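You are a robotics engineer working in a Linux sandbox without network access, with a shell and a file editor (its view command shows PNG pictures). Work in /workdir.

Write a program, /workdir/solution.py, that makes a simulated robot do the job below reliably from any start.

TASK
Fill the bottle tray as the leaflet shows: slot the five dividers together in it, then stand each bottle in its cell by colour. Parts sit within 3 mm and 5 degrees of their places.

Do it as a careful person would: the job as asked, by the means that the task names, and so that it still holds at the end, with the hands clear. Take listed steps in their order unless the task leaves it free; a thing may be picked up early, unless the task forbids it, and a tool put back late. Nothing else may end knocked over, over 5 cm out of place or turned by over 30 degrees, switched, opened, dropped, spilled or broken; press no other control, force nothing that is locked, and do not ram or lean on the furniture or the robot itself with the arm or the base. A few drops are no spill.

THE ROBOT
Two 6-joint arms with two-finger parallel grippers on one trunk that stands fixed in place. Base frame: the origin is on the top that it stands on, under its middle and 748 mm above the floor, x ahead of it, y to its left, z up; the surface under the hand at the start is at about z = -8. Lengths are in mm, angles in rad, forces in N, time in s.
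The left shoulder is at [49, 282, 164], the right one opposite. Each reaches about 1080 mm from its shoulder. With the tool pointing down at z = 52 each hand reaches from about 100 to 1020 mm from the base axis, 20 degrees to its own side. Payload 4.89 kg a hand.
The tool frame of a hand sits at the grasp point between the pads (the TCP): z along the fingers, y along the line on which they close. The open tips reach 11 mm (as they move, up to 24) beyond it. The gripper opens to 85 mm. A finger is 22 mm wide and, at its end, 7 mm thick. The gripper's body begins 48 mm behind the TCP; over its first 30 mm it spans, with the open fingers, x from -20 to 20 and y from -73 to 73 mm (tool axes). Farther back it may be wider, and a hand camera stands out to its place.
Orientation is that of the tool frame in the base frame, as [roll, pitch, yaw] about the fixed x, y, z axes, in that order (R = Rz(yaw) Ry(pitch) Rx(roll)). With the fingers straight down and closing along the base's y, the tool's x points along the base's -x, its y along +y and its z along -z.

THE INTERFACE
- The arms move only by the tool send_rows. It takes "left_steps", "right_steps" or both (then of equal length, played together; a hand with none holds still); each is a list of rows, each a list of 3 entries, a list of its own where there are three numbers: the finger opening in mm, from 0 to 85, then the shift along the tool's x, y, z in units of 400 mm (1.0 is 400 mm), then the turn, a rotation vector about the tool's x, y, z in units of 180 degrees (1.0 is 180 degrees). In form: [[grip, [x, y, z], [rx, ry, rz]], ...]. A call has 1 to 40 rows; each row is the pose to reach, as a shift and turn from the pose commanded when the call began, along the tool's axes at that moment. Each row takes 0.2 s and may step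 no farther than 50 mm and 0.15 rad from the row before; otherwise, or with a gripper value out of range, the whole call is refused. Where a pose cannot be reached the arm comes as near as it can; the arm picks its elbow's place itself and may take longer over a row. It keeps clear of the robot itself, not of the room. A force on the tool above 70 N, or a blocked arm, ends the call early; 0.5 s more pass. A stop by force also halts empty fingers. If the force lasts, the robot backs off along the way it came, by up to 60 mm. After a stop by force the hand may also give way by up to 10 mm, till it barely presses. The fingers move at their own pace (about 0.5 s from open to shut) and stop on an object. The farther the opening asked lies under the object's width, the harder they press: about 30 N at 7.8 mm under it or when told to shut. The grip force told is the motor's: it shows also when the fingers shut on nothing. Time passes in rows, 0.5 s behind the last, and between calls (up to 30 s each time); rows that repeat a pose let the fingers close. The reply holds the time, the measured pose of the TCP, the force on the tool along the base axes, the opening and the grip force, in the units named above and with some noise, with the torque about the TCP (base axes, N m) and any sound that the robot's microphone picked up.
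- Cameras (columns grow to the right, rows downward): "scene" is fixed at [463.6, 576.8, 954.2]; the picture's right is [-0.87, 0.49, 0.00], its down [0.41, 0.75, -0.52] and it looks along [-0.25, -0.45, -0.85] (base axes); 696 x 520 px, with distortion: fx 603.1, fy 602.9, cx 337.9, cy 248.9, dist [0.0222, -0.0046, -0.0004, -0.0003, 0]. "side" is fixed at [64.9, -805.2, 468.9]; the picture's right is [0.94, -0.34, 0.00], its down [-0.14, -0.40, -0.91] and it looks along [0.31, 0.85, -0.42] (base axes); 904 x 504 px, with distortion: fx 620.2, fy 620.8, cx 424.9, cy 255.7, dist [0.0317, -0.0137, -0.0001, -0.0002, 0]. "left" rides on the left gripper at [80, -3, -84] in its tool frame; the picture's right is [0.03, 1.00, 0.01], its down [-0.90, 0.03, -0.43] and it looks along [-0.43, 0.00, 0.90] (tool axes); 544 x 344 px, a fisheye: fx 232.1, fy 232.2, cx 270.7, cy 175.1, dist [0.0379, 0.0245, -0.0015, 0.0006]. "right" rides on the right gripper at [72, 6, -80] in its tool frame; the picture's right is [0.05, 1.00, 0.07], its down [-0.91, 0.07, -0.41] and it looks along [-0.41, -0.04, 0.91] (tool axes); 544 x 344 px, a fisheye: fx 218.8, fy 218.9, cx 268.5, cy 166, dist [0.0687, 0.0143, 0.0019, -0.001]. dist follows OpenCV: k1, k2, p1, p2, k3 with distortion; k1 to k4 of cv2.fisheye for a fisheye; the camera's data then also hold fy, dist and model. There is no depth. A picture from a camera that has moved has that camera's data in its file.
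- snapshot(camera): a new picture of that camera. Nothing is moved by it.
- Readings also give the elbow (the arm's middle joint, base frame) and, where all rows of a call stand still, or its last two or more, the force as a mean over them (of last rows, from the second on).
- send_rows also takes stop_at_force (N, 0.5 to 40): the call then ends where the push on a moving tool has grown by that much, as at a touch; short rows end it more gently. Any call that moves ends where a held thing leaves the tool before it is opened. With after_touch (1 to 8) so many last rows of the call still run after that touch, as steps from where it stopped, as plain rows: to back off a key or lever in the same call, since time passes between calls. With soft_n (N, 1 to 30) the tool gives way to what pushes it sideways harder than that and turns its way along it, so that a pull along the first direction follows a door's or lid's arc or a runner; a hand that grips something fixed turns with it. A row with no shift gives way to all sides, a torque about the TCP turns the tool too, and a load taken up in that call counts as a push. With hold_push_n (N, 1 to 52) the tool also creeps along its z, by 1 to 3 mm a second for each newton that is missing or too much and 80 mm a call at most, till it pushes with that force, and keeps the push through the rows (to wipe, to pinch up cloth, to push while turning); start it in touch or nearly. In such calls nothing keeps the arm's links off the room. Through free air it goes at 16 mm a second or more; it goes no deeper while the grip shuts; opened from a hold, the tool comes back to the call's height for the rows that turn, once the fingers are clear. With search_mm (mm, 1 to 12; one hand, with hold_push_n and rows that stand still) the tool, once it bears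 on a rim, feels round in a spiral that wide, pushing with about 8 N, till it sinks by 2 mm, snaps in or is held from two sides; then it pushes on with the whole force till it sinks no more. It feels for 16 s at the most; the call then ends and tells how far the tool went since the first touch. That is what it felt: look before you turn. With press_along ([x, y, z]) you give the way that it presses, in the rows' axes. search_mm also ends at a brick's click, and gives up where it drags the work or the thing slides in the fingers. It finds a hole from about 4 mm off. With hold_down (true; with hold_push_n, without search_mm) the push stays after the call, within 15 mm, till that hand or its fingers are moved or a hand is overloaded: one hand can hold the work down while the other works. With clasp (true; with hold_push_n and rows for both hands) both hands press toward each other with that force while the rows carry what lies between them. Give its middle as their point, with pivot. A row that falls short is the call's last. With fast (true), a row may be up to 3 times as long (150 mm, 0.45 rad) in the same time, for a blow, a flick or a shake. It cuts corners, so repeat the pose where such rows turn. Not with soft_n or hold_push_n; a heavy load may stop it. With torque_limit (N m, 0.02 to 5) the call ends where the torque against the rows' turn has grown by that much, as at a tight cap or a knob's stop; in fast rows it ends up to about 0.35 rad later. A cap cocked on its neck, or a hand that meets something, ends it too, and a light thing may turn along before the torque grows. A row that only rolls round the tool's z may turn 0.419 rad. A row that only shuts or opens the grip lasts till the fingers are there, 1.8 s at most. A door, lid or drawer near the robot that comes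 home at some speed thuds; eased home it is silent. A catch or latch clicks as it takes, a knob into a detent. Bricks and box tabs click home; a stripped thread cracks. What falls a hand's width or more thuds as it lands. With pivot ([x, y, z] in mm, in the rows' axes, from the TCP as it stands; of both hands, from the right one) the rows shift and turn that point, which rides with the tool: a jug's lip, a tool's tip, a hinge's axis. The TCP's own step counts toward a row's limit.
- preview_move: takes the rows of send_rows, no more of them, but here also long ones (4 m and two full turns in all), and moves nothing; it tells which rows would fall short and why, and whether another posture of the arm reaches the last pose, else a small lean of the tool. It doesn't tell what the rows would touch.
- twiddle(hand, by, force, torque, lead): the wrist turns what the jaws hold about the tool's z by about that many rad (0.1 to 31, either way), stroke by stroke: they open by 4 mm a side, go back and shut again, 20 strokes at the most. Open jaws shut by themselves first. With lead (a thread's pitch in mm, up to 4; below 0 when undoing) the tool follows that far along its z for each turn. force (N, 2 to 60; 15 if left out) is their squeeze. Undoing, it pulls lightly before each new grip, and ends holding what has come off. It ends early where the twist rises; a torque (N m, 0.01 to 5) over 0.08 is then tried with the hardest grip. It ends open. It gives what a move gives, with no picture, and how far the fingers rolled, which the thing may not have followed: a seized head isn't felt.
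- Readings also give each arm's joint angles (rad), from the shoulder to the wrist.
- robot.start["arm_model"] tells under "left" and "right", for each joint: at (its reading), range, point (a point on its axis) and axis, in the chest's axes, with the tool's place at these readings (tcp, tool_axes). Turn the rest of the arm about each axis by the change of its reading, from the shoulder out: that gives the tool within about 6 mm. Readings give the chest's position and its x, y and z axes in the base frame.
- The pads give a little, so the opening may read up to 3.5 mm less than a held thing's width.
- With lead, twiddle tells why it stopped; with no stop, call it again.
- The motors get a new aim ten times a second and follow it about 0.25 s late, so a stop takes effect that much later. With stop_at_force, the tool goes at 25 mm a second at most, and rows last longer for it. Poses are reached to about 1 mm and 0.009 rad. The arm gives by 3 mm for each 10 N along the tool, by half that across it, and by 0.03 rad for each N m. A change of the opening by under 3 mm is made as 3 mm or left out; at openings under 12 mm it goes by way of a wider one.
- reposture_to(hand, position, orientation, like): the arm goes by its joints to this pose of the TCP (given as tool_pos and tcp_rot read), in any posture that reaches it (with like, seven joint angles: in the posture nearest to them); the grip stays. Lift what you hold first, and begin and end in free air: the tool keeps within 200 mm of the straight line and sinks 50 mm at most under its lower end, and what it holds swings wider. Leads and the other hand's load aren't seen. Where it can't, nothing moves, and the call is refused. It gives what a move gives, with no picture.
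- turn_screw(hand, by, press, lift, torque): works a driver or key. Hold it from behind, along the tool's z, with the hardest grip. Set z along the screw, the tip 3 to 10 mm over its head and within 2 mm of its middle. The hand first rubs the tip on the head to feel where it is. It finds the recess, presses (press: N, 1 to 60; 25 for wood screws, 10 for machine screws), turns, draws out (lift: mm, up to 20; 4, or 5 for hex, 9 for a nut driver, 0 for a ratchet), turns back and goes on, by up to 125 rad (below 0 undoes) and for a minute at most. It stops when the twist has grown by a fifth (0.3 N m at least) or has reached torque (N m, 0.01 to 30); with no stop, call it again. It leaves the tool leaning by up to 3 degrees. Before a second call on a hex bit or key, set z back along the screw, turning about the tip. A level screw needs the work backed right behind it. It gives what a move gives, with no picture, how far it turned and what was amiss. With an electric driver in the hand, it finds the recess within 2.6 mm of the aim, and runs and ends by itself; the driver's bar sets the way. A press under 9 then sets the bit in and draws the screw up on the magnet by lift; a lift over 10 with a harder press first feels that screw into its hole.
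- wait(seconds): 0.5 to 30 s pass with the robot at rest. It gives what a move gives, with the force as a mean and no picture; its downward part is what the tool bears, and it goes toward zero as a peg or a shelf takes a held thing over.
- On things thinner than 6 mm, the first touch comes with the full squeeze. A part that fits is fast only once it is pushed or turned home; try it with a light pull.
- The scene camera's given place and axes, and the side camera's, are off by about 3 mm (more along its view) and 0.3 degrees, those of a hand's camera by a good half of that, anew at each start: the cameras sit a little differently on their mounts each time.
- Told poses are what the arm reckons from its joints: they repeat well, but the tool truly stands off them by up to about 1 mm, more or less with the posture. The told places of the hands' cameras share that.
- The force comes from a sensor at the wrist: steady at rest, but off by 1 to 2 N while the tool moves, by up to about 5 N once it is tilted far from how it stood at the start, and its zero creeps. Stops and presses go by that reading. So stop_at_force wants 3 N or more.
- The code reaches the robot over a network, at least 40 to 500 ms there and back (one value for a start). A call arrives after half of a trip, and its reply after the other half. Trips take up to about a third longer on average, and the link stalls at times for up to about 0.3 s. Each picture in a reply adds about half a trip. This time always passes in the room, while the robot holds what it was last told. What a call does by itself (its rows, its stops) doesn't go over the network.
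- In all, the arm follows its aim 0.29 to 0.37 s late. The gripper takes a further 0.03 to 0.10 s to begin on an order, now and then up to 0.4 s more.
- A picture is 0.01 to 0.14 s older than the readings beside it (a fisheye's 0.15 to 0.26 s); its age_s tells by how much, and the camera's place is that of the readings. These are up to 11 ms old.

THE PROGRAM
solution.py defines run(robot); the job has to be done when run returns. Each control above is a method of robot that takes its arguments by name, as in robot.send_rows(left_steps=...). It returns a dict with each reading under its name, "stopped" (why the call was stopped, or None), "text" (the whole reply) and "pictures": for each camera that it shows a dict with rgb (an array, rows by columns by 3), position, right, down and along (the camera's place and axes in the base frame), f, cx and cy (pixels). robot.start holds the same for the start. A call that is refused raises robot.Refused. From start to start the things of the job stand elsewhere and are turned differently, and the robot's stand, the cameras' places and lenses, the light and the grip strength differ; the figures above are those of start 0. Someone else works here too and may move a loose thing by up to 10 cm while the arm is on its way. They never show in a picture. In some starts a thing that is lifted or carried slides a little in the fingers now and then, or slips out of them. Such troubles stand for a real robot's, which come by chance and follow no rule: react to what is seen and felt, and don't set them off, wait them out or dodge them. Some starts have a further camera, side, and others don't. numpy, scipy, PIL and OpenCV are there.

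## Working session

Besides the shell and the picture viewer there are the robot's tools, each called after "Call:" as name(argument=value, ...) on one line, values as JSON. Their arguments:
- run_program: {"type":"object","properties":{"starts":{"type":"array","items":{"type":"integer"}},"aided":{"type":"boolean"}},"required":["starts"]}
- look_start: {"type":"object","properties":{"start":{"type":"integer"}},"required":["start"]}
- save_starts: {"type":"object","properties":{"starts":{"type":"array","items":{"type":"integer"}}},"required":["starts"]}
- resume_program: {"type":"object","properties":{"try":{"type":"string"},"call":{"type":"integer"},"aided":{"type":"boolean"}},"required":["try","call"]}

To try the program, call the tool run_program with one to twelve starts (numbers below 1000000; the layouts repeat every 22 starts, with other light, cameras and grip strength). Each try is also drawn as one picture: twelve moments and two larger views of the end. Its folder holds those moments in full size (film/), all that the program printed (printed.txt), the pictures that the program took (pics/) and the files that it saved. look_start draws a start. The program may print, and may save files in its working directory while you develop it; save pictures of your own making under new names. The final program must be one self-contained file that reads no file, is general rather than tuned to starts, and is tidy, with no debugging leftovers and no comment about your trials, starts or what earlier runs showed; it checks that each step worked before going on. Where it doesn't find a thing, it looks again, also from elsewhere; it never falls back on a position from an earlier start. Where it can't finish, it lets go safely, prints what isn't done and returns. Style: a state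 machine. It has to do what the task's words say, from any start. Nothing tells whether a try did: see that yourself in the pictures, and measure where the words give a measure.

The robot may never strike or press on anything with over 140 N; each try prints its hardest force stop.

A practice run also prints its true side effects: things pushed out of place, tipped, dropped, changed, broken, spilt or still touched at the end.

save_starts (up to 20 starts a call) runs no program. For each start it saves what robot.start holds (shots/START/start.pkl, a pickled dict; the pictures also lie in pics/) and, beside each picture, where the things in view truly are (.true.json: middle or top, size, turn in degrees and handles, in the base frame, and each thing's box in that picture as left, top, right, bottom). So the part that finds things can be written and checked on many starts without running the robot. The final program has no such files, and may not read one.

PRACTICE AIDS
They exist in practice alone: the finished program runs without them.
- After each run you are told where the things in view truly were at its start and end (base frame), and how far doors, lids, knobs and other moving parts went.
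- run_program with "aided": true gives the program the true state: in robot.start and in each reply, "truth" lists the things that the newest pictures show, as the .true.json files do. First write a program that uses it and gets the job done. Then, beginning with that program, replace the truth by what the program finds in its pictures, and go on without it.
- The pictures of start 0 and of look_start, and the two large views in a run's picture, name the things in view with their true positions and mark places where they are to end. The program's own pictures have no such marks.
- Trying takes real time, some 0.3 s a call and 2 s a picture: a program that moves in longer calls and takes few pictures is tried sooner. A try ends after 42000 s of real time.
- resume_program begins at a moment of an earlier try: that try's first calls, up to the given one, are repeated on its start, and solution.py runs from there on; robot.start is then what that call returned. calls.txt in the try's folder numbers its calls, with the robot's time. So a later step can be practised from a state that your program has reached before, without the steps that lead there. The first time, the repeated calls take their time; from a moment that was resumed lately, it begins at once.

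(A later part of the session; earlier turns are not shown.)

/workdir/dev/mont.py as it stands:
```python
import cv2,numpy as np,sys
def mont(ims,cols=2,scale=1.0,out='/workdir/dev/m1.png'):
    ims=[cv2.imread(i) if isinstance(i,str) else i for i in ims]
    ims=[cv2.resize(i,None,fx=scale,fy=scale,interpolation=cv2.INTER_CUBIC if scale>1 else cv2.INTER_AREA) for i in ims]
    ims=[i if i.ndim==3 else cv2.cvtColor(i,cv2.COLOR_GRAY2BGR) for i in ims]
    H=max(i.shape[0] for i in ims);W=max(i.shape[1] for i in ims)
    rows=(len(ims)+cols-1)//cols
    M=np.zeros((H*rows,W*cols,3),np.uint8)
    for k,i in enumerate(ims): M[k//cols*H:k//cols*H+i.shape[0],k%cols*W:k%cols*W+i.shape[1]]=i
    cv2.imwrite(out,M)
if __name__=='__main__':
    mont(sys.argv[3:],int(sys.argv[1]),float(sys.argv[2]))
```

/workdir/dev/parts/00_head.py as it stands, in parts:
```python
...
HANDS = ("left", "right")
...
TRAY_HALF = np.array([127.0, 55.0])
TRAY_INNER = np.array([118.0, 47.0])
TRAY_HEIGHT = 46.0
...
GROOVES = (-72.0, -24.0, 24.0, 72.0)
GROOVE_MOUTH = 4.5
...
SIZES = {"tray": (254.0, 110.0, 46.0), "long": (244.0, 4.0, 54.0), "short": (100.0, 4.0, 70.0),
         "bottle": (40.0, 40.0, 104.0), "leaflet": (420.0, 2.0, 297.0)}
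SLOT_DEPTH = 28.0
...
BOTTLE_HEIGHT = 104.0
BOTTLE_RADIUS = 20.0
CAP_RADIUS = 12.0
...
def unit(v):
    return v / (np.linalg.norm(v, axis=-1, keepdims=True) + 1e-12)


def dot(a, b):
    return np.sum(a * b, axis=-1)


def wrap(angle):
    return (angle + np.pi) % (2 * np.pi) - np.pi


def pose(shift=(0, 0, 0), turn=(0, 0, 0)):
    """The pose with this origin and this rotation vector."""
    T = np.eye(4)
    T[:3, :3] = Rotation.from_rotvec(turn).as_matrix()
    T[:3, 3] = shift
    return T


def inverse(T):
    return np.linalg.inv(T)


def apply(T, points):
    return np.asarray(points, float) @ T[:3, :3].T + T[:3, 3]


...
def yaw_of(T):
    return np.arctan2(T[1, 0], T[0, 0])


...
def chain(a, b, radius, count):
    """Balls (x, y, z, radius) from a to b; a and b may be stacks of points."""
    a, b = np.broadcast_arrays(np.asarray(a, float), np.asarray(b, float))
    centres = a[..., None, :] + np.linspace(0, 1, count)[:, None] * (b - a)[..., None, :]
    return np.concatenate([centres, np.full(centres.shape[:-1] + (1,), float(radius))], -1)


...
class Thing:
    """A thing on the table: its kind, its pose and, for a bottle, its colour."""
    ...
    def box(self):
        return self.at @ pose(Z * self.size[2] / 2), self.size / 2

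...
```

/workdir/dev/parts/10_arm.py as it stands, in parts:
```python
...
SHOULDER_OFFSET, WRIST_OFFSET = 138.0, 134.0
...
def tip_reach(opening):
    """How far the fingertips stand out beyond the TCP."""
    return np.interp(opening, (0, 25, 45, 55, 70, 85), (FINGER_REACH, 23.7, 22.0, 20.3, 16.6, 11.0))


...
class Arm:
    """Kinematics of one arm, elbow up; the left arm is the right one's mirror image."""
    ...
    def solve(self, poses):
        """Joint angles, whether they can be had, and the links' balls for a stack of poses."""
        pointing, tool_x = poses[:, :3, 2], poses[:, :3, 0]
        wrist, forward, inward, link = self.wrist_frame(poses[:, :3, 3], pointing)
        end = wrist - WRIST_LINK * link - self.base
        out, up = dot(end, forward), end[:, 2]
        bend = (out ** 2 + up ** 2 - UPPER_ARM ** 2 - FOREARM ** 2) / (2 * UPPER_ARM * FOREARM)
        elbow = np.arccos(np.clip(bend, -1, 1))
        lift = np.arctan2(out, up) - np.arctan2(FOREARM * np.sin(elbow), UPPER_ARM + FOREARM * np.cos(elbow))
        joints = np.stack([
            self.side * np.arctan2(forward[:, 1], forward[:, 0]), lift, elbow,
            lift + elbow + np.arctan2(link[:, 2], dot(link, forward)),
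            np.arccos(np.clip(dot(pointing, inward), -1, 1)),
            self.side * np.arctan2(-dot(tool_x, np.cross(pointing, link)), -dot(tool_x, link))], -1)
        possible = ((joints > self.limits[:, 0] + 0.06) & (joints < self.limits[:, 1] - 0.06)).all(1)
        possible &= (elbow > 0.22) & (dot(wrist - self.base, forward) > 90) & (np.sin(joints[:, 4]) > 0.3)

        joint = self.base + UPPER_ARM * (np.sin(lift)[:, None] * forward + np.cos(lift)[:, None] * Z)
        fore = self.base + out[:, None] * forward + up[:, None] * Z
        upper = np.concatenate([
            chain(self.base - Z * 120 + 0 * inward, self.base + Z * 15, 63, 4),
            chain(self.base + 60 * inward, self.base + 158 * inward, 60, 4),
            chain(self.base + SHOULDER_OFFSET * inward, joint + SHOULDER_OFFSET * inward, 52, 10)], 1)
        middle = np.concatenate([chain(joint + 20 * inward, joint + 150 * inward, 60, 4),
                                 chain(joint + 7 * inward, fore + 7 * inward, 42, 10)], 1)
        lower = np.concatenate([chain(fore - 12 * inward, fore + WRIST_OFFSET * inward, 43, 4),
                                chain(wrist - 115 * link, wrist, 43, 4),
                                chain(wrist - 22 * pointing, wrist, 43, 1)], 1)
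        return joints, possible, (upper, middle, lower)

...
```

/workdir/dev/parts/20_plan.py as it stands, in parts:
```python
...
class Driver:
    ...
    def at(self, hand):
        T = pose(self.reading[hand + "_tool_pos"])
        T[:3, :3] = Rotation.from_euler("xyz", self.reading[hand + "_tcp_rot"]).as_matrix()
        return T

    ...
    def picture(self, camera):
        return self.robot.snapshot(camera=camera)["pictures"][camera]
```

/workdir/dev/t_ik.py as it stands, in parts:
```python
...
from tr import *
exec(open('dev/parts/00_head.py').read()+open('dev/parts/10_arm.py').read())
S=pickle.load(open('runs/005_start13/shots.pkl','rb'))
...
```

View /workdir/dev/m1.png

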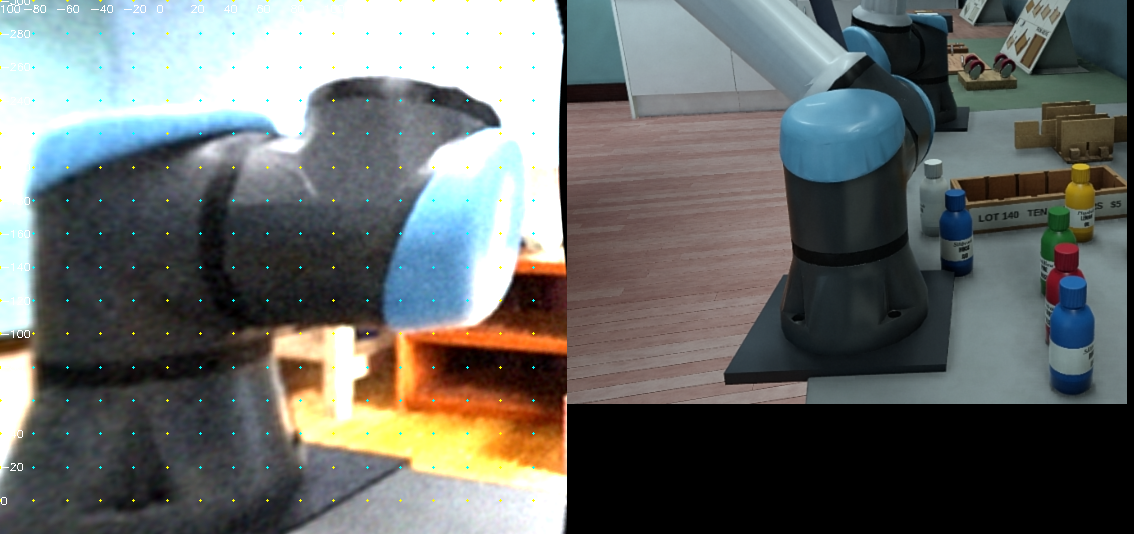

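```bash
cd /workdir/dev/parts; python3 - <<'E'
s=open('10_arm.py').read()
s=s.replace("""            chain(self.base + 60 * inward, self.base + 158 * inward, 60, 4),
""","""            chain(self.base + 90 * inward, self.base + SHOULDER_OFFSET * inward, 88, 3),
""")
open('10_arm.py','w').write(s)
E
cat > 30_view.py <<'E'


# ---------------------------------------------------------------------------- pictures

HUES = {"red": (0, 14, 0.5), "yellow": (46, 11, 0.72), "green": (135, 35, 0.35), "blue": (215, 25, 0.55),
        "card": (32, 19, 0.24)}


def likeness(rgb, colour):
    """How far, from 0 to 1, balanced pixels look like a bottle's colour or like card."""
    hsv = cv2.cvtColor(np.ascontiguousarray(rgb, np.float32).reshape(-1, 1, 3), cv2.COLOR_RGB2HSV)
    hue, saturation, value = np.moveaxis(hsv.reshape(rgb.shape), -1, 0)
    if colour == "white":
        return np.clip((0.25 - saturation) / 0.08, 0, 1) * np.clip((value - 0.25) / 0.15, 0, 1)
    middle, spread, least = HUES[colour]
    off = np.abs((hue - middle + 180) % 360 - 180)
    return (np.clip((spread - off) / 4 + 0.5, 0, 1) * np.clip((saturation - least) / 0.1 + 0.5, 0, 1)
            * np.clip((value - 0.06) / 0.06, 0, 1))


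def gripper_outline(opening):
    """Convex pieces that cover the gripper, as clouds of points in the tool frame."""
    tip, pad = tip_reach(opening), opening / 2
    sections = [(11.5, [(pad, tip), (pad + 14, tip - 3), (pad + 14, tip - 40), (pad, tip - 40)]),
                (20, [(pad, tip - 38), (pad + 14, tip - 38), (22, -90), (5, -90)]),
                (15, [(pad + 5, tip - 36), (pad + 29, tip - 42), (72, -75), (20, -90)]),
                (20, [(0, -46), (30, -46), (45, -90), (0, -90)])]
    pieces = []
    for side, (half, corners) in itertools.product((-1, 1), sections):
        points = np.array([(x, side * y, z) for x in (-half, half) for y, z in corners])
        pieces.append(((points[:, None] + points[None]) / 2).reshape(-1, 3))
    return pieces


class View:
    """A picture with its camera, balanced so that the table reads about 1 in every channel."""

    def __init__(self, picture, table, arm_balls, hand=None, tool=None, opening=None, mount=None):
        self.lens, self.hand, self.tool, self.arm_balls = picture, hand, tool, arm_balls
        self.told = pose(picture["position"])
        axes = np.array([picture["right"], picture["down"], picture["along"]]).T
        self.told[:3, :3] = Rotation.from_matrix(axes).as_matrix()
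        self.mount = np.zeros(6) if mount is None else mount
        self.rgb = picture["rgb"].astype(np.float32)
        height, width = self.rgb.shape[:2]
        self.usable = np.zeros((height, width), bool)
        self.usable[3:-3, 3:-3] = True
        self.gripper = np.zeros((height, width), np.uint8)
        if hand:
            rows, columns = np.indices((height, width))
            self.usable &= np.hypot(columns - picture["cx"], rows - picture["cy"]) < 0.475 * width
            for piece in gripper_outline(opening):
                hull = cv2.convexHull(self.project(apply(tool, piece)).round().astype(np.int32))
                cv2.fillConvexPoly(self.gripper, hull, 1)
            self.gripper = cv2.dilate(self.gripper, np.ones((5, 5), np.uint8))
        self.rgb /= self.table_colour(table)

    @property
    def frame(self):
        """The camera's pose: the told one, put right by what is known of its mount's error."""
        return self.told @ pose(self.mount[:3], self.mount[3:])

    def project(self, points):
        frame, lens = self.frame, self.lens
        x, y, z = np.moveaxis((points - frame[:3, 3]) @ frame[:3, :3], -1, 0)
        k = np.append(lens.get("dist", []), np.zeros(5))
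        if lens.get("model") == "fisheye":
            radius = np.hypot(x, y) + 1e-9
            angle = np.minimum(np.arctan2(radius, z), 1.7)
            scale = angle * np.polyval([k[3], k[2], k[1], k[0], 1], angle ** 2) / radius
            u, v = x * scale, y * scale
        else:
            depth = np.maximum(z, 0.7 * np.hypot(x, y) + 1e-6)
            x, y = x / depth, y / depth
            square = x * x + y * y
            scale = np.polyval([k[4], k[1], k[0], 1], square)
            u = x * scale + 2 * k[2] * x * y + k[3] * (square + 2 * x * x)
            v = y * scale + 2 * k[3] * x * y + k[2] * (square + 2 * y * y)
        return np.stack([lens["f"] * u + lens["cx"], lens.get("fy", lens["f"]) * v + lens["cy"]], -1)

    @staticmethod
    def sample(image, pixels):
        """An image's values at a two-dimensional array of pixel positions."""
        pixels = pixels.astype(np.float32)
        return cv2.remap(image, pixels[..., 0], pixels[..., 1], cv2.INTER_LINEAR, borderMode=cv2.BORDER_REPLICATE)

    def shows(self, points):
        """Which points lie in the picture and not behind the camera's own gripper."""
        pixels = self.project(points).round().astype(int)
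        columns = np.clip(pixels[..., 0], 0, self.usable.shape[1] - 1)
        rows = np.clip(pixels[..., 1], 0, self.usable.shape[0] - 1)
        shown = self.usable[rows, columns]
        if self.hand:
            shown &= (self.gripper[rows, columns] == 0) | ((points - self.tool[:3, 3]) @ self.tool[:3, 0] > 11)
        return shown

    def sees(self, points, boxes=(), balls=()):
        """Which points the picture shows with no arm, box or ball in front of them."""
        eye = self.frame[:3, 3]
        seen = self.shows(points)
        lengths = np.linalg.norm(points - eye, axis=1)
        every = np.vstack([self.arm_balls] + list(balls))
        along = unit(points - eye) @ (every[:, :3] - eye).T
        aside = dot(every[:, :3] - eye, every[:, :3] - eye) - along ** 2
        seen &= ~((aside < every[:, 3] ** 2) & (along > 0) & (along < lengths[:, None])).any(1)
        for frame, half in boxes:
            origin = (eye - frame[:3, 3]) @ frame[:3, :3]
            rays = (points - eye) @ frame[:3, :3] + 1e-9
            ends = np.stack([(-half - origin) / rays, (half - origin) / rays])
            enter, leave = ends.min(0).max(1), np.minimum(ends.max(0).min(1), 1)
            seen &= (leave - np.maximum(enter, 0)) * lengths < 0.3
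        return seen

    def table_colour(self, table):
        eye, along = self.told[:3, 3], self.told[:3, 2]
        centre = eye if self.hand else eye + along * (table - eye[2]) / min(along[2], -0.2)
        xs, ys = np.meshgrid(np.arange(80, 520, 20), centre[1] + np.arange(-260, 261, 20))
        points = np.stack([xs.ravel(), ys.ravel(), np.full(xs.size, table)], -1)
        points = points[self.sees(points)]
        smooth = cv2.blur(self.rgb, (5, 5))
        colours = self.sample(smooth, self.project(points)[None])[0] if len(points) > 30 else smooth[self.usable][::50]
        colours = colours[colours.sum(1) >= 0.6 * np.median(colours.sum(1))] + 1
        tints = np.log(colours[:, ::2] / colours[:, 1:2])
        alike = np.linalg.norm(tints[:, None] - tints[None], axis=-1) < 0.05
        votes = alike.sum(1) / (1 + (np.linalg.norm(tints, axis=1) / 0.25) ** 4)
        return np.median(colours[alike[np.argmax(votes)]], axis=0)
E
cat > 40_fit.py <<'E'


# ---------------------------------------------------------------------------- fitting shapes to edges

OUTLINE, LIT = 0.0, 1.0
MOUNT_DOUBT = np.array([1.5, 1.5, 2.0, 0.003, 0.003, 0.003])
PROFILE_STEP = 0.5


def edge(a, b, outward, sort=OUTLINE, step=4.0):
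    """Samples along a straight edge: point, direction, the way out of its face, and its sort."""
    a, b = np.array(a, float), np.array(b, float)
    count = max(1, round(np.linalg.norm(b - a) / step))
    points = a + (np.arange(count)[:, None] + 0.5) / count * (b - a)
    return np.hstack([points, np.tile([*unit(b - a), *outward, sort], (count, 1))])


def box_outline(size, eye, step=4.0):
    """The edges at which a box stands out from what is behind it, as seen from the eye."""
    half, centre = size / 2, Z * size[2] / 2
    facing = lambda axis, side: side * (eye - centre)[axis] > half[axis]
    rows = []
    for (a, b, c), side_a, side_b in itertools.product(((0, 1, 2), (1, 2, 0), (2, 0, 1)), (-1, 1), (-1, 1)):
        if facing(a, side_a) != facing(b, side_b):
            out = side_a * np.eye(3)[a] + side_b * np.eye(3)[b]
            reach = np.eye(3)[c] * max(half[c] - 3, 0.5)
            middle = centre + out * half
            rows.append(edge(middle - reach, middle + reach, out, OUTLINE, step if half[c] > 3 else 0.3))
    return np.vstack(rows)


def tray_edges(eye):
    rows = [box_outline(np.array(SIZES["tray"]), eye, 8.0)]
    rows[0] = rows[0][(rows[0][:, 2] > 1) & (rows[0][:, 2] < TRAY_HEIGHT - 1)]
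    rim = Z * TRAY_HEIGHT
    for (along, out, grooves), side in itertools.product(((X, Y, GROOVES), (Y, X, (0.0,))), (-1, 1)):
        outer, inner = (rim + side * out * (half @ out[:2]) for half in (TRAY_HALF, TRAY_INNER))
        reach = along * (TRAY_HALF @ along[:2] - 2)
        rows.append(edge(outer - reach, outer + reach, side * out, LIT))
        end = TRAY_INNER @ along[:2]
        marks = [-end] + [g + s * GROOVE_MOUTH for g in grooves for s in (-1, 1)] + [end]
        rows += [edge(inner + along * (a + 2), inner + along * (b - 2), -side * out, LIT)
                 for a, b in zip(marks[::2], marks[1::2])]
    return np.vstack(rows)


def divider_edges(thing, eye):
    """A divider's outline and slots; upright, also the lit strip of its top edge."""
    half, thick, height = thing.size[0] / 2, thing.size[1] / 2, thing.size[2]
    outline = box_outline(thing.size, eye)
    slots = GROOVES if thing.kind == "long" else (0.0,)
    mouth = height if thing.kind == "long" else 0.0
    at_slot = (np.abs(outline[:, :1] - slots).min(1) < 6) & (np.abs(outline[:, 2] - mouth) < 1)
    chamfer = (np.abs(outline[:, 0]) > half - 1) * np.clip(1 - outline[:, 2] / 7, 0, 1)
    outline[:, 0] -= np.sign(outline[:, 0]) * 2.5 * chamfer
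    rows = [outline[~at_slot]]
    if abs(unit(eye - Z * height / 2)[1]) > 0.6:
        low, high = sorted((abs(mouth - 7), abs(mouth - SLOT_DEPTH + 2)))
        for slot, side in itertools.product(slots, (-1, 1)):
            x = slot + 3 * side
            y = thick * np.sign(eye[1]) * np.sign(side * (eye[0] - x))
            if abs(eye[0] - x) < 0.7 * abs(eye[1]):
                rows.append(edge((x, y, low), (x, y, high), -side * X))
    if eye[2] > height and thing.tilt < 0.7:
        rows[0] = rows[0][rows[0][:, 2] < height - 1]
        marks = [-half] + [g + s * GROOVE_MOUTH for g in slots for s in (-1, 1) if mouth] + [half]
        for a, b in zip(marks[::2], marks[1::2]):
            rows += [edge((a + 2, s * thick, height), (b - 2, s * thick, height), s * Y, LIT) for s in (-1, 1)]
            rows += [edge((x, -0.5, height), (x, 0.5, height), s * X, LIT, 0.3) for x, s in ((a, -1), (b, 1))]
    return np.vstack(rows)


def bottle_edges(eye, colour):
    """The rim of the cap, the flanks of cap and body, and the near arcs of label and foot."""
    bearing, distance = np.arctan2(eye[1], eye[0]), np.hypot(eye[0], eye[1]) + 1e-6
    rows = []
    arcs = [(CAP_RADIUS, BOTTLE_HEIGHT, np.pi, 28), (BOTTLE_RADIUS, 1.0, 1.1, 8)]
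    if colour != "white":
        arcs.append((BOTTLE_RADIUS, 47.0, 1.1, 10))
    for radius, z, span, count in arcs:
        angles = bearing + span * (2 * (np.arange(count) + 0.5) / count - 1)
        out = np.stack([np.cos(angles), np.sin(angles), 0 * angles], -1)
        flank_seen, from_above = out @ eye > radius + 0.1 * abs(eye[2] - z), eye[2] > z
        if z == BOTTLE_HEIGHT:
            keep, way_out = flank_seen | from_above, out if from_above else Z + 0 * out
        else:
            keep, way_out = flank_seen, 0 * out - Z
        rows.append(np.hstack([radius * out + Z * z, np.cross(Z, out), way_out, 0 * out[:, :1]])[keep])
    flanks = [(CAP_RADIUS, z, 0.0) for z in (87, 91, 95, 99)]
    flanks += [(BOTTLE_RADIUS, z, 0.0) for z in (range(5, 62, 6) if colour == "white" else (5, 10, 15, 51, 56, 61))]
    flanks += [(BOTTLE_RADIUS * np.cos(a), 62 + 19 * np.sin(a), a) for a in np.arange(0.1, 1.0, 0.08)]
    for (radius, z, slope), side in itertools.product(flanks, (-1, 1)):
        graze = (radius - (eye[2] - z) * np.tan(slope)) / distance
        if abs(graze) < 0.75:
            angle = bearing + side * np.arccos(graze)
            out = np.array([np.cos(angle), np.sin(angle), 0])
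            point, normal = radius * out + Z * z, out * np.cos(slope) + Z * np.sin(slope)
            rows.append([[*point, *unit(np.cross(normal, eye - point)), *normal, OUTLINE]])
    return np.vstack(rows)


def edges_of(thing, eye):
    """A thing's edge samples in its own frame, for an eye given in the base frame."""
    eye = apply(inverse(thing.at), eye)
    if thing.kind == "tray":
        return tray_edges(eye)
    if thing.kind == "bottle":
        return bottle_edges(eye, thing.colour)
    if thing.kind == "leaflet":
        return box_outline(thing.size, eye, 12.0)
    return divider_edges(thing, eye)


def screens(thing, others):
    """The boxes and balls that may hide a thing's edges, its own walls among them."""
    boxes, balls = [], []
    for other in {thing, *others}:
        if other.kind == "tray":
            for axis, side in itertools.product((0, 1), (-1, 1)):
                centre, half = Z * TRAY_HEIGHT / 2, other.size / 2
                half[axis] = (TRAY_HALF[axis] - TRAY_INNER[axis]) / 2
                centre[axis] = side * (TRAY_INNER[axis] + half[axis])
                boxes.append((other.at @ pose(centre), half))
        elif other.kind == "bottle" and other is not thing:
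            balls.append(other.balls() + [0, 0, 0, 2])
        elif other is not thing:
            boxes.append((other.box()[0], other.size / 2 + [1, 1.5, 0]))
    return boxes, balls


def skew_rows(points, gradients):
    """How far points move along their gradients for a small shift and turn of their frame."""
    return np.hstack([gradients, np.cross(points, gradients)])


class Profiles:
    """How strong an edge each of a thing's visible edge samples finds at each offset across it."""

    def __init__(self, thing, view, others, reach):
        frame = view.frame
        rows = edges_of(thing, frame[:3, 3])
        rows = rows[view.sees(apply(thing.at, rows[:, :3]), *screens(thing, others))]
        points = apply(thing.at, rows[:, :3])
        pixels = view.project(points)
        slopes = np.stack([view.project(points + axis) - pixels for axis in np.eye(3)], -1)
        along, outward = (np.einsum("nij,nj->ni", slopes, rows[:, k:k + 3] @ thing.at[:3, :3].T) for k in (3, 6))
        across = unit(along)[:, ::-1] * [1, -1]
        across *= np.where(dot(across, outward) < 0, -1, 1)[:, None]
        gradients = np.einsum("nij,ni->nj", slopes, across)
        self.view, self.count = view, len(rows)
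        self.pixels, self.across = pixels, across
        self.by_thing = skew_rows(rows[:, :3], gradients @ thing.at[:3, :3])
        self.by_mount = -skew_rows(apply(inverse(frame), points), gradients @ frame[:3, :3])
        self.strength = np.zeros((0, int(2 * reach / PROFILE_STEP) + 1))
        if not self.count:
            return
        offsets = np.arange(-reach - 2, reach + 2.1, PROFILE_STEP)
        grid = pixels[:, None] + offsets[:, None] * across[:, None]
        colours = np.mean([view.sample(view.rgb, grid + by * unit(along)[:, None]) for by in (-1.2, 0, 1.2)], 0)
        colours = ndimage.gaussian_filter1d(colours, 1.2, axis=1)
        change = np.linalg.norm(colours[:, 5:-3] - colours[:, 3:-5], axis=-1)
        inside, outside = colours[:, 1:-7], colours[:, 7:-1]
        self.strength = change / (np.maximum(inside, outside).max(-1) + 0.3) * self.fitting(thing, rows, inside, outside)

    @staticmethod
    def fitting(thing, rows, inside, outside):
        """How well the colours on the two sides suit an edge of this thing, from 0 to 1."""
        if thing.kind == "leaflet":
            return likeness(inside, "white") * (inside.sum(-1) > 2)
        if thing.colour == "white":
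            return likeness(inside, "white")
        hue = np.radians(HUES[thing.colour or "card"][0])
        tint = np.cos(hue - np.radians([0, 120, 240]))
        depth_in, depth_out = (side @ tint / (side.max(-1) + 0.1) for side in (inside, outside))
        suits = np.clip(depth_in / (0.3 if thing.colour else 0.12) - 0.4, 0, 1)
        lit = (inside - outside) @ [1, 0, -0.7] > 0
        return suits * np.where(rows[:, 9:] == LIT, lit, depth_in > depth_out - (0.2 if thing.colour else 0.1))


class Fit:
    """Moves a thing's pose onto the edges in the views.

    doubt is how far off the pose may be: shifts along and turns about the thing's own axes,
    about the point pivot. With mounts, the hand cameras' mount errors are fitted as well.
    support is the share of the visible edge samples that then lie on an edge, count their number.
    """

    def __init__(self, thing, views, others, doubt, pivot=(0, 0, 0), reach=8.0, mounts=None):
        self.thing, self.views, self.others, self.mounts = thing, views, others, mounts or {}
        self.start, self.pivot = thing.at, pose(pivot)
        self.doubt = np.concatenate([np.array(doubt) + 1e-7] + [MOUNT_DOUBT] * len(self.mounts))
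        self.state = np.concatenate([np.zeros(6)] + list(self.mounts.values()))
        self.support, self.count, self.spread = 0.0, 0, self.doubt[:6]
        for span in (reach, 4.0, 3.0):
            if not self.improve(span, search=span == reach):
                break

    def holds(self, support=0.55, count=25):
        return self.support >= support and self.count >= count

    def linearise(self, reach):
        """The samples' edge strengths, how the samples move with the state, and their weights."""
        self.profiles = [Profiles(self.thing, view, self.others, reach) for view in self.views]
        slopes = []
        for p in self.profiles:
            own = p.by_thing.copy()
            own[:, 3:] -= np.cross(self.pivot[:3, 3], own[:, :3])
            slopes.append(np.hstack([own] + [p.by_mount * (p.view.hand == hand) for hand in self.mounts]))
        trust = [np.full(p.count, 1.0 if p.view.hand else 0.2) for p in self.profiles]
        return np.vstack([p.strength for p in self.profiles]), np.vstack(slopes), np.concatenate(trust)

    def best_guess(self, strength, slopes, trust, reach):
        """The step, out of many within the doubt, that puts most samples near edges."""
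        near = ndimage.gaussian_filter1d(np.tanh(strength / 0.12), 1.0, axis=1)
        chance = np.random.default_rng(0)
        step = np.zeros(len(self.state))
        for scale in (1.0, 0.4, 0.15):
            guesses = np.tile(step, (250, 1))
            guesses[1:, :6] += scale * self.doubt[:6] * chance.normal(size=(249, 6))
            columns = np.round((guesses @ slopes.T + reach) / PROFILE_STEP).astype(int)
            within = (columns >= 0) & (columns < near.shape[1])
            scores = (near[np.arange(len(near)), columns * within] * within) @ trust
            step = guesses[np.argmax(scores - 0.3 * ((guesses / self.doubt) ** 2).sum(1))]
        return step

    def improve(self, reach, search):
        strength, slopes, trust = self.linearise(reach)
        self.count = len(strength)
        if self.count < 6:
            self.support = 0.0
            return False
        left, middle, right = strength[:, :-2], strength[:, 1:-1], strength[:, 2:]
        peaks = np.where((middle >= left) & (middle > right), middle, 0)
        places = (np.arange(1, middle.shape[1] + 1) * PROFILE_STEP - reach
                  + PROFILE_STEP * np.clip((right - left) / (2 * np.abs(2 * middle - left - right) + 1e-9), -0.5, 0.5))
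        step = self.best_guess(strength, slopes, trust, reach) if search else np.zeros(len(self.state))
        samples = np.arange(self.count)
        for width in (2.0, 1.5, 1.2, 1.0, 0.8, 0.8):
            off = places - (slopes @ step)[:, None]
            chosen = np.argmax(peaks * np.exp(-0.5 * (off / (width + 0.5)) ** 2), axis=1)
            found, off = peaks[samples, chosen], off[samples, chosen]
            weights = 4 * trust * np.tanh(found / 0.08) ** 2 / (1 + (off / width) ** 2) ** 2
            normal = slopes.T @ (weights[:, None] * slopes) + np.diag(self.doubt ** -2.0)
            step = np.linalg.solve(normal, slopes.T @ (weights * places[samples, chosen]) - self.state / self.doubt ** 2)
        self.state = self.state + step
        self.spread = np.sqrt(np.diag(np.linalg.inv(normal)))[:6]
        self.hits = (found > 0.035) & (np.abs(off) < 1.3)
        self.support = np.average(self.hits, weights=trust)
        self.thing.at = self.start @ self.pivot @ pose(self.state[:3], self.state[3:6]) @ inverse(self.pivot)
        for k, mount in enumerate(self.mounts.values()):
            mount[:] = self.state[6 + 6 * k:12 + 6 * k]
        return True
E
cat > ../common.py <<'E'
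import sys,glob,pickle,time
sys.path.insert(0,'/workdir/dev')
from mont import mont
exec(compile(''.join(open(f).read() for f in sorted(glob.glob('/workdir/dev/parts/*.py'))),'/workdir/dev/all.py','exec'))
open('/workdir/dev/all.py','w').write(''.join(open(f).read() for f in sorted(glob.glob('/workdir/dev/parts/*.py'))))
np.set_printoptions(precision=2,suppress=True,linewidth=200)
NAMES={'floor':'red','lemon':'yellow','pine':'green','rinse':'blue','silver':'white'}
def true_things(truth):
    out=[]
    for t in truth:
        kind={'bottle tray':'tray','long divider':'long','short divider':'short'}.get(t['name'],'bottle' if t['name'].endswith(' bottle') and t['name'].split()[0] in NAMES else None)
        if kind: out.append(Thing(kind,pose(t['centre'][:2]+[t['foot_top_z'][0]],Z*np.radians(t['yaw'])),NAMES.get(t['name'].split()[0])))
    return out
def load(s):
    D=pickle.load(open(glob.glob(f'/workdir/runs/00[67]_start{s}/shots.pkl')[0],'rb'))
    arms={h:Arm(h,D['start']) for h in HANDS}; mounts={h:np.zeros(6) for h in HANDS}; V=[]
    for x in D['shots']:
        h=x['cam'] if x['cam'] in HANDS else None
        balls=np.vstack([arms[a].balls(x['at'][a],x['width'][a]) if a!=h else arms[a].solve(x['at'][a][None])[2][0][0] for a in HANDS])
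        v=View(x['pic'],-4,balls,h,x['at'].get(h),x['width'].get(h),mounts.get(h)); v.tag=x['tag']; V.append(v)
    return V,true_things(D['truth']),mounts
def draw(view,things,others=(),scale=2,crop=None,gain=140):
    im=cv2.resize(np.clip(view.rgb[...,::-1]*gain,0,255).astype(np.uint8),None,fx=scale,fy=scale,interpolation=cv2.INTER_CUBIC)
    for c in cv2.findContours(cv2.resize(view.gripper|(~view.usable).astype(np.uint8),None,fx=scale,fy=scale),cv2.RETR_LIST,cv2.CHAIN_APPROX_NONE)[0]: cv2.drawContours(im,[c],-1,(120,60,0),1)
    P=[]
    for t in things:
        p=Profiles(t,view,others,3.0)
        for px,st in zip(p.pixels,p.strength):
            q=(px+0.5)*scale-0.5; P.append(q); cv2.circle(im,tuple((q*16).round().astype(int)),12,(0,255,0) if st[4:9].max()>0.035 and 3<st.argmax()<9 else (255,0,255),-1,cv2.LINE_AA,4)
    if crop and P:
        c=np.mean([np.min(P,0),np.max(P,0)],0).astype(int); x0=max(0,c[0]-crop[0]//2); y0=max(0,c[1]-crop[1]//2); im=im[y0:y0+crop[1],x0:x0+crop[0]]
    return im[::-1,::-1].copy() if view.hand else im
STARTS=[1,2,3,4,5,6,7,9,10,11,16,18,21,41]
E
cat > ../t_tray.py <<'E'
from common import *
ims=[]
for s in STARTS:
    V,T,m=load(s); tray=[t for t in T if t.kind=='tray'][0]; true=tray.at.copy()
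    tray.at=true@pose((2,-2,2),Z*0.015); t0=time.time()
    vs=[v for v in V if v.tag=='tray']
    f=Fit(tray,[v for v in V if v.tag=='survey'],T,(4,4,4,0,0,0.03))
    e0=(tray.at-true)[:3,3]; s0=f.support
    f=Fit(tray,vs+[v for v in V if v.tag=='survey' and v.hand],T,(2,2,3,0,0,0.01),mounts=m)
    print(s,e0,round(s0,2),'|',(tray.at-true)[:3,3],'%.2f'%np.degrees(wrap(yaw_of(tray.at)-yaw_of(true))),round(f.support,2),m['left']*[1,1,1,1e3,1e3,1e3],m['right']*[1,1,1,1e3,1e3,1e3],'%.1fs'%(time.time()-t0))
    base=tray.at.copy();E=[]
    for v in vs:
        tray.at=base.copy(); f=Fit(tray,[v],T,(2,2,0,0,0,0.01)); E.append((tray.at-base)[:2,3])
    tray.at=base
    out='   single %.2f'%np.abs(E).max()
    for v in V:
        if v.tag=='rack':
            for t in T:
                if t.kind in('long','short'):
                    tr=t.at.copy(); t.at=tr@pose((1.5,1.5,0)); t.at[2,3]=base[2,3]+8; f=Fit(t,[v],T,(3,3,0,0.01,0,0.02),pivot=Z*t.size[2]); out+=' %s%s%.2f'%(t.kind[0],(t.top-apply(tr,Z*t.size[2]))[:2].round(1),f.support)
            if s in (2,6): ims.append(draw(v,[t for t in T if t.kind in('long','short')],T,2,(600,600)))
        if v.tag=='bottle':
            t=min([t for t in T if t.kind=='bottle'],key=lambda t:np.linalg.norm(t.top-v.tool[:3,3]))
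            tr=t.at.copy(); t.at=tr@pose((2.5,1.5,0)); t.at[2,3]=base[2,3]; f=Fit(t,[v],T,(3,3,0,0,0,0)); out+=' %s%s%.2f'%(t.colour[0],(t.at-tr)[:2,3].round(1),f.support)
            if s in (2,6) and len(ims)%3: ims.append(draw(v,[t],T,5,(600,600)))
    print(out)
mont(ims,3,1)
E
cd ..; python3 t_tray.py
```

```text
1 [-1.8   0.64 -2.27] 0.8 | [-0.06 -0.39 -0.45] -0.10 0.93 [-0.28  1.18  0.83 -2.84 -1.89  1.46] [ 1.24  2.77  3.95 -2.85 -0.05 -3.4 ] 0.3s
   single 0.65 l[ 0.5 -0. ]1.00 s[ 1.7 -0.1]0.76 s[-0.2 -0.1]0.93 s[-0.3 -0.5]0.92 s[ 0.6 -0.5]0.82 w[-0.7  0. ]0.83 r[ 0.1 -0.5]0.78 y[-0.1 -0.8]0.70
2 [-2.26 -2.62 -3.75] 0.84 | [-0.39 -0.63 -2.41] 0.51 0.95 [ 1.22  0.2   2.24 -1.99  1.15  0.64] [ 0.61  1.54 -1.07 -2.22  0.05  1.8 ] 0.3s
   single 0.84 l[ 0.  -1.3]0.98 s[ 0.2 -1.1]0.81 s[-0.3 -1.3]0.94 s[ 0.  -1.7]0.95 s[-0.3 -2. ]0.79 w[-0.2  0.2]0.85 y[0.5 0.1]0.72 g[1.5 0.2]0.62
3 [-2.6  -1.81 -2.55] 0.77 | [-0.31 -0.01 -1.16] -0.14 0.95 [-1.05  1.56  0.74 -0.51  5.8   1.65] [-2.43  1.23  2.31 -6.57 -0.16 -1.44] 0.3s
   single 0.24 l[-0.3  0.6]1.00 s[0.5 1.9]0.78 s[2.1 3.1]0.90 s[-0.3  0.3]0.92 s[-0.1  0.4]0.80 r[-0.1 -0.2]0.63 y[-0.1 -0.4]0.76 y[-0.2 -0.2]0.66
4 [ 0.96 -0.82 -4.32] 0.85 | [ 0.58  1.12 -2.44] 0.17 0.95 [ 1.48 -0.49 -1.81 -3.05  0.78  1.86] [ 1.16 -1.58  1.14 -0.36  4.86  1.63] 0.3s
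   single 0.47 l[-0.  -0.1]1.00 s[1.4 0.9]0.82 s[ 2.8 -0.6]0.90 s[-0.9  0.4]0.90 s[ 0.4 -0.4]0.81 w[0.1 0.1]0.73 r[-0.1  0.1]0.70 r[1.7 1. ]0.66
5 [-1.45 -1.19 -5.78] 0.71 | [ 0.36  0.31 -2.57] 0.17 0.96 [ 1.54 -0.2  -1.77  0.06 -3.3  -0.56] [-2.59  0.48  3.39 -6.83  3.6  -0.19] 0.3s
   single 0.22 l[0.4 0.9]0.99 s[2.8 1.5]0.64 s[-0.1  1.2]0.97 s[0.  0.7]0.90 s[0.1 0.3]0.84 w[-0.4 -0.6]0.81 y[ 0.9 -0.1]0.84 y[-0.3 -0.2]0.72
6 [ 0.33 -1.14 -1.13] 0.67 | [ 0.96 -0.18  0.6 ] 0.37 0.89 [ 0.29  2.09  4.84 -5.75 -0.27 -0.53] [-1.37  1.03 -1.41 -0.12  5.38  1.58] 0.3s
   single 1.10 l[0.4 0.1]0.96 s[0.5 0.8]0.84 s[0.5 0.2]0.93 s[0.2 0.7]0.94 s[-0.1 -0.4]0.82 r[1. 0.]0.67 r[2.5 0.7]0.78 y[ 2.9 -0.3]0.68
7 [ 0.08 -0.14 -5.23] 0.83 | [ 0.02  0.39 -3.25] 0.46 0.92 [ 2.34 -0.06 -0.67  0.29  3.22 -2.58] [-0.11 -1.51  0.15 -2.52  5.16  0.25] 0.3s
   single 0.64 l[-0.4  1.2]0.99 s[1.1 1.8]0.74 s[0.  0.8]0.95 s[-0.4  0.6]0.88 s[0.2 1. ]0.74 w[ 1.  -0.5]0.78 y[-0.3  0.2]0.64 g[ 1.8 -0.2]0.53
9 [ 2.11 -0.42 -5.4 ] 0.98 | [ 0.23  0.52 -4.33] -0.01 0.99 [-0.26 -0.14 -0.04 -2.54  4.86 -1.59] [0. 0. 0. 0. 0. 0.] 0.2s
   single 0.22
10 [-3.17  1.01 -2.38] 0.62 | [-0.2   0.02 -1.5 ] 0.07 0.95 [ 1.57  1.18  3.44 -2.56  0.24  2.71] [-0.12 -0.93 -0.52 -2.75  2.39 -2.68] 0.3s
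   single 0.36 l[-0.1  0.5]0.99 s[1.9 0.6]0.77 s[0.  0.9]0.94 s[0.2 0.5]0.91 s[ 0.8 -0.2]0.78 w[0.2 0.2]0.77 r[0.2 0.6]0.70 r[-0.5  0.3]0.64
11 [-0.88 -1.26 -4.41] 0.9 | [ 0.18 -0.16 -3.02] -0.03 0.96 [-0.85 -0.58  1.56 -3.53  1.12  1.91] [-0.34  0.65 -0.18 -3.45  1.84 -0.59] 0.3s
   single 0.39 l[0.7 0.5]0.97 s[-1.4  0.2]0.87 s[-0.4 -0.2]0.96 s[ 0.  -0.5]0.94 s[2.3 1.2]0.76 w[-0.2 -0.5]0.82 r[-0.6 -0.4]0.75 y[-0.1  0.3]0.70
16 [-0.65 -0.56 -3.81] 0.86 | [-1.    0.2  -2.59] 0.15 0.95 [-0.95  0.16 -3.31 -0.43  1.83  3.58] [-0.45  0.94  4.57 -2.03  1.69 -3.11] 0.3s
   single 1.62 l[-0.2 -0. ]0.98 s[-0.4 -0.4]0.85 s[-0.2 -0.2]0.94 s[-0.3 -1. ]0.92 s[ 0.  -0.6]0.74 w[-0.1 -0.2]0.80 r[ 0.6 -0.4]0.88 r[0.7 0.1]0.79
18 [ 0.38  0.13 -4.66] 0.86 | [ 0.48 -0.26 -4.78] -0.42 0.96 [ 0.43  0.39  0.72 -0.66  2.37  2.41] [ 0.51 -0.91 -1.74 -1.54 -0.62 -3.5 ] 0.3s
   single 0.35 l[0.6 0. ]0.98 s[0.1 0.6]0.89 s[-0.   0.4]0.92 s[-0.2  0.2]0.91 s[ 0.7 -0.1]0.75 w[-0.3  0.4]0.77 r[-0.   0.2]0.78 y[0.7 0.6]0.80
21 [-2.24 -0.43 -3.42] 0.72 | [ 0.06  0.07 -1.78] -0.17 0.93 [-1.26  1.61  2.36 -0.41  3.85  0.03] [ 0.88  3.33  1.87 -0.96  3.43 -0.3 ] 0.3s
   single 0.34 l[ 1. -0.]1.00 s[0.1 0. ]0.85 s[ 0.5 -0. ]0.85 s[-0.1 -0.8]0.92 s[ 1.3 -0.9]0.83 w[0.1 0.7]0.76 y[ 0.5 -0. ]0.69 y[0.1 0.3]0.81
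41 [-1.38 -1.4  -6.08] 0.76 | [ 0.47  0.07 -2.4 ] 0.49 0.96 [ 1.41 -0.05  3.04 -1.65 -0.09 -1.25] [-1.63 -0.09  0.3  -7.95  6.52 -2.66] 0.3s
   single 0.39 l[-0.6 -0.3]1.00 s[-0.8  0.1]0.80 s[-0.3 -0.1]0.98 s[-0.6  0.2]0.97 s[-1.3 -0.8]0.87 w[-0.1  0.4]0.85 r[-0.  -0.5]0.78 r[0.8 0.2]0.78
```

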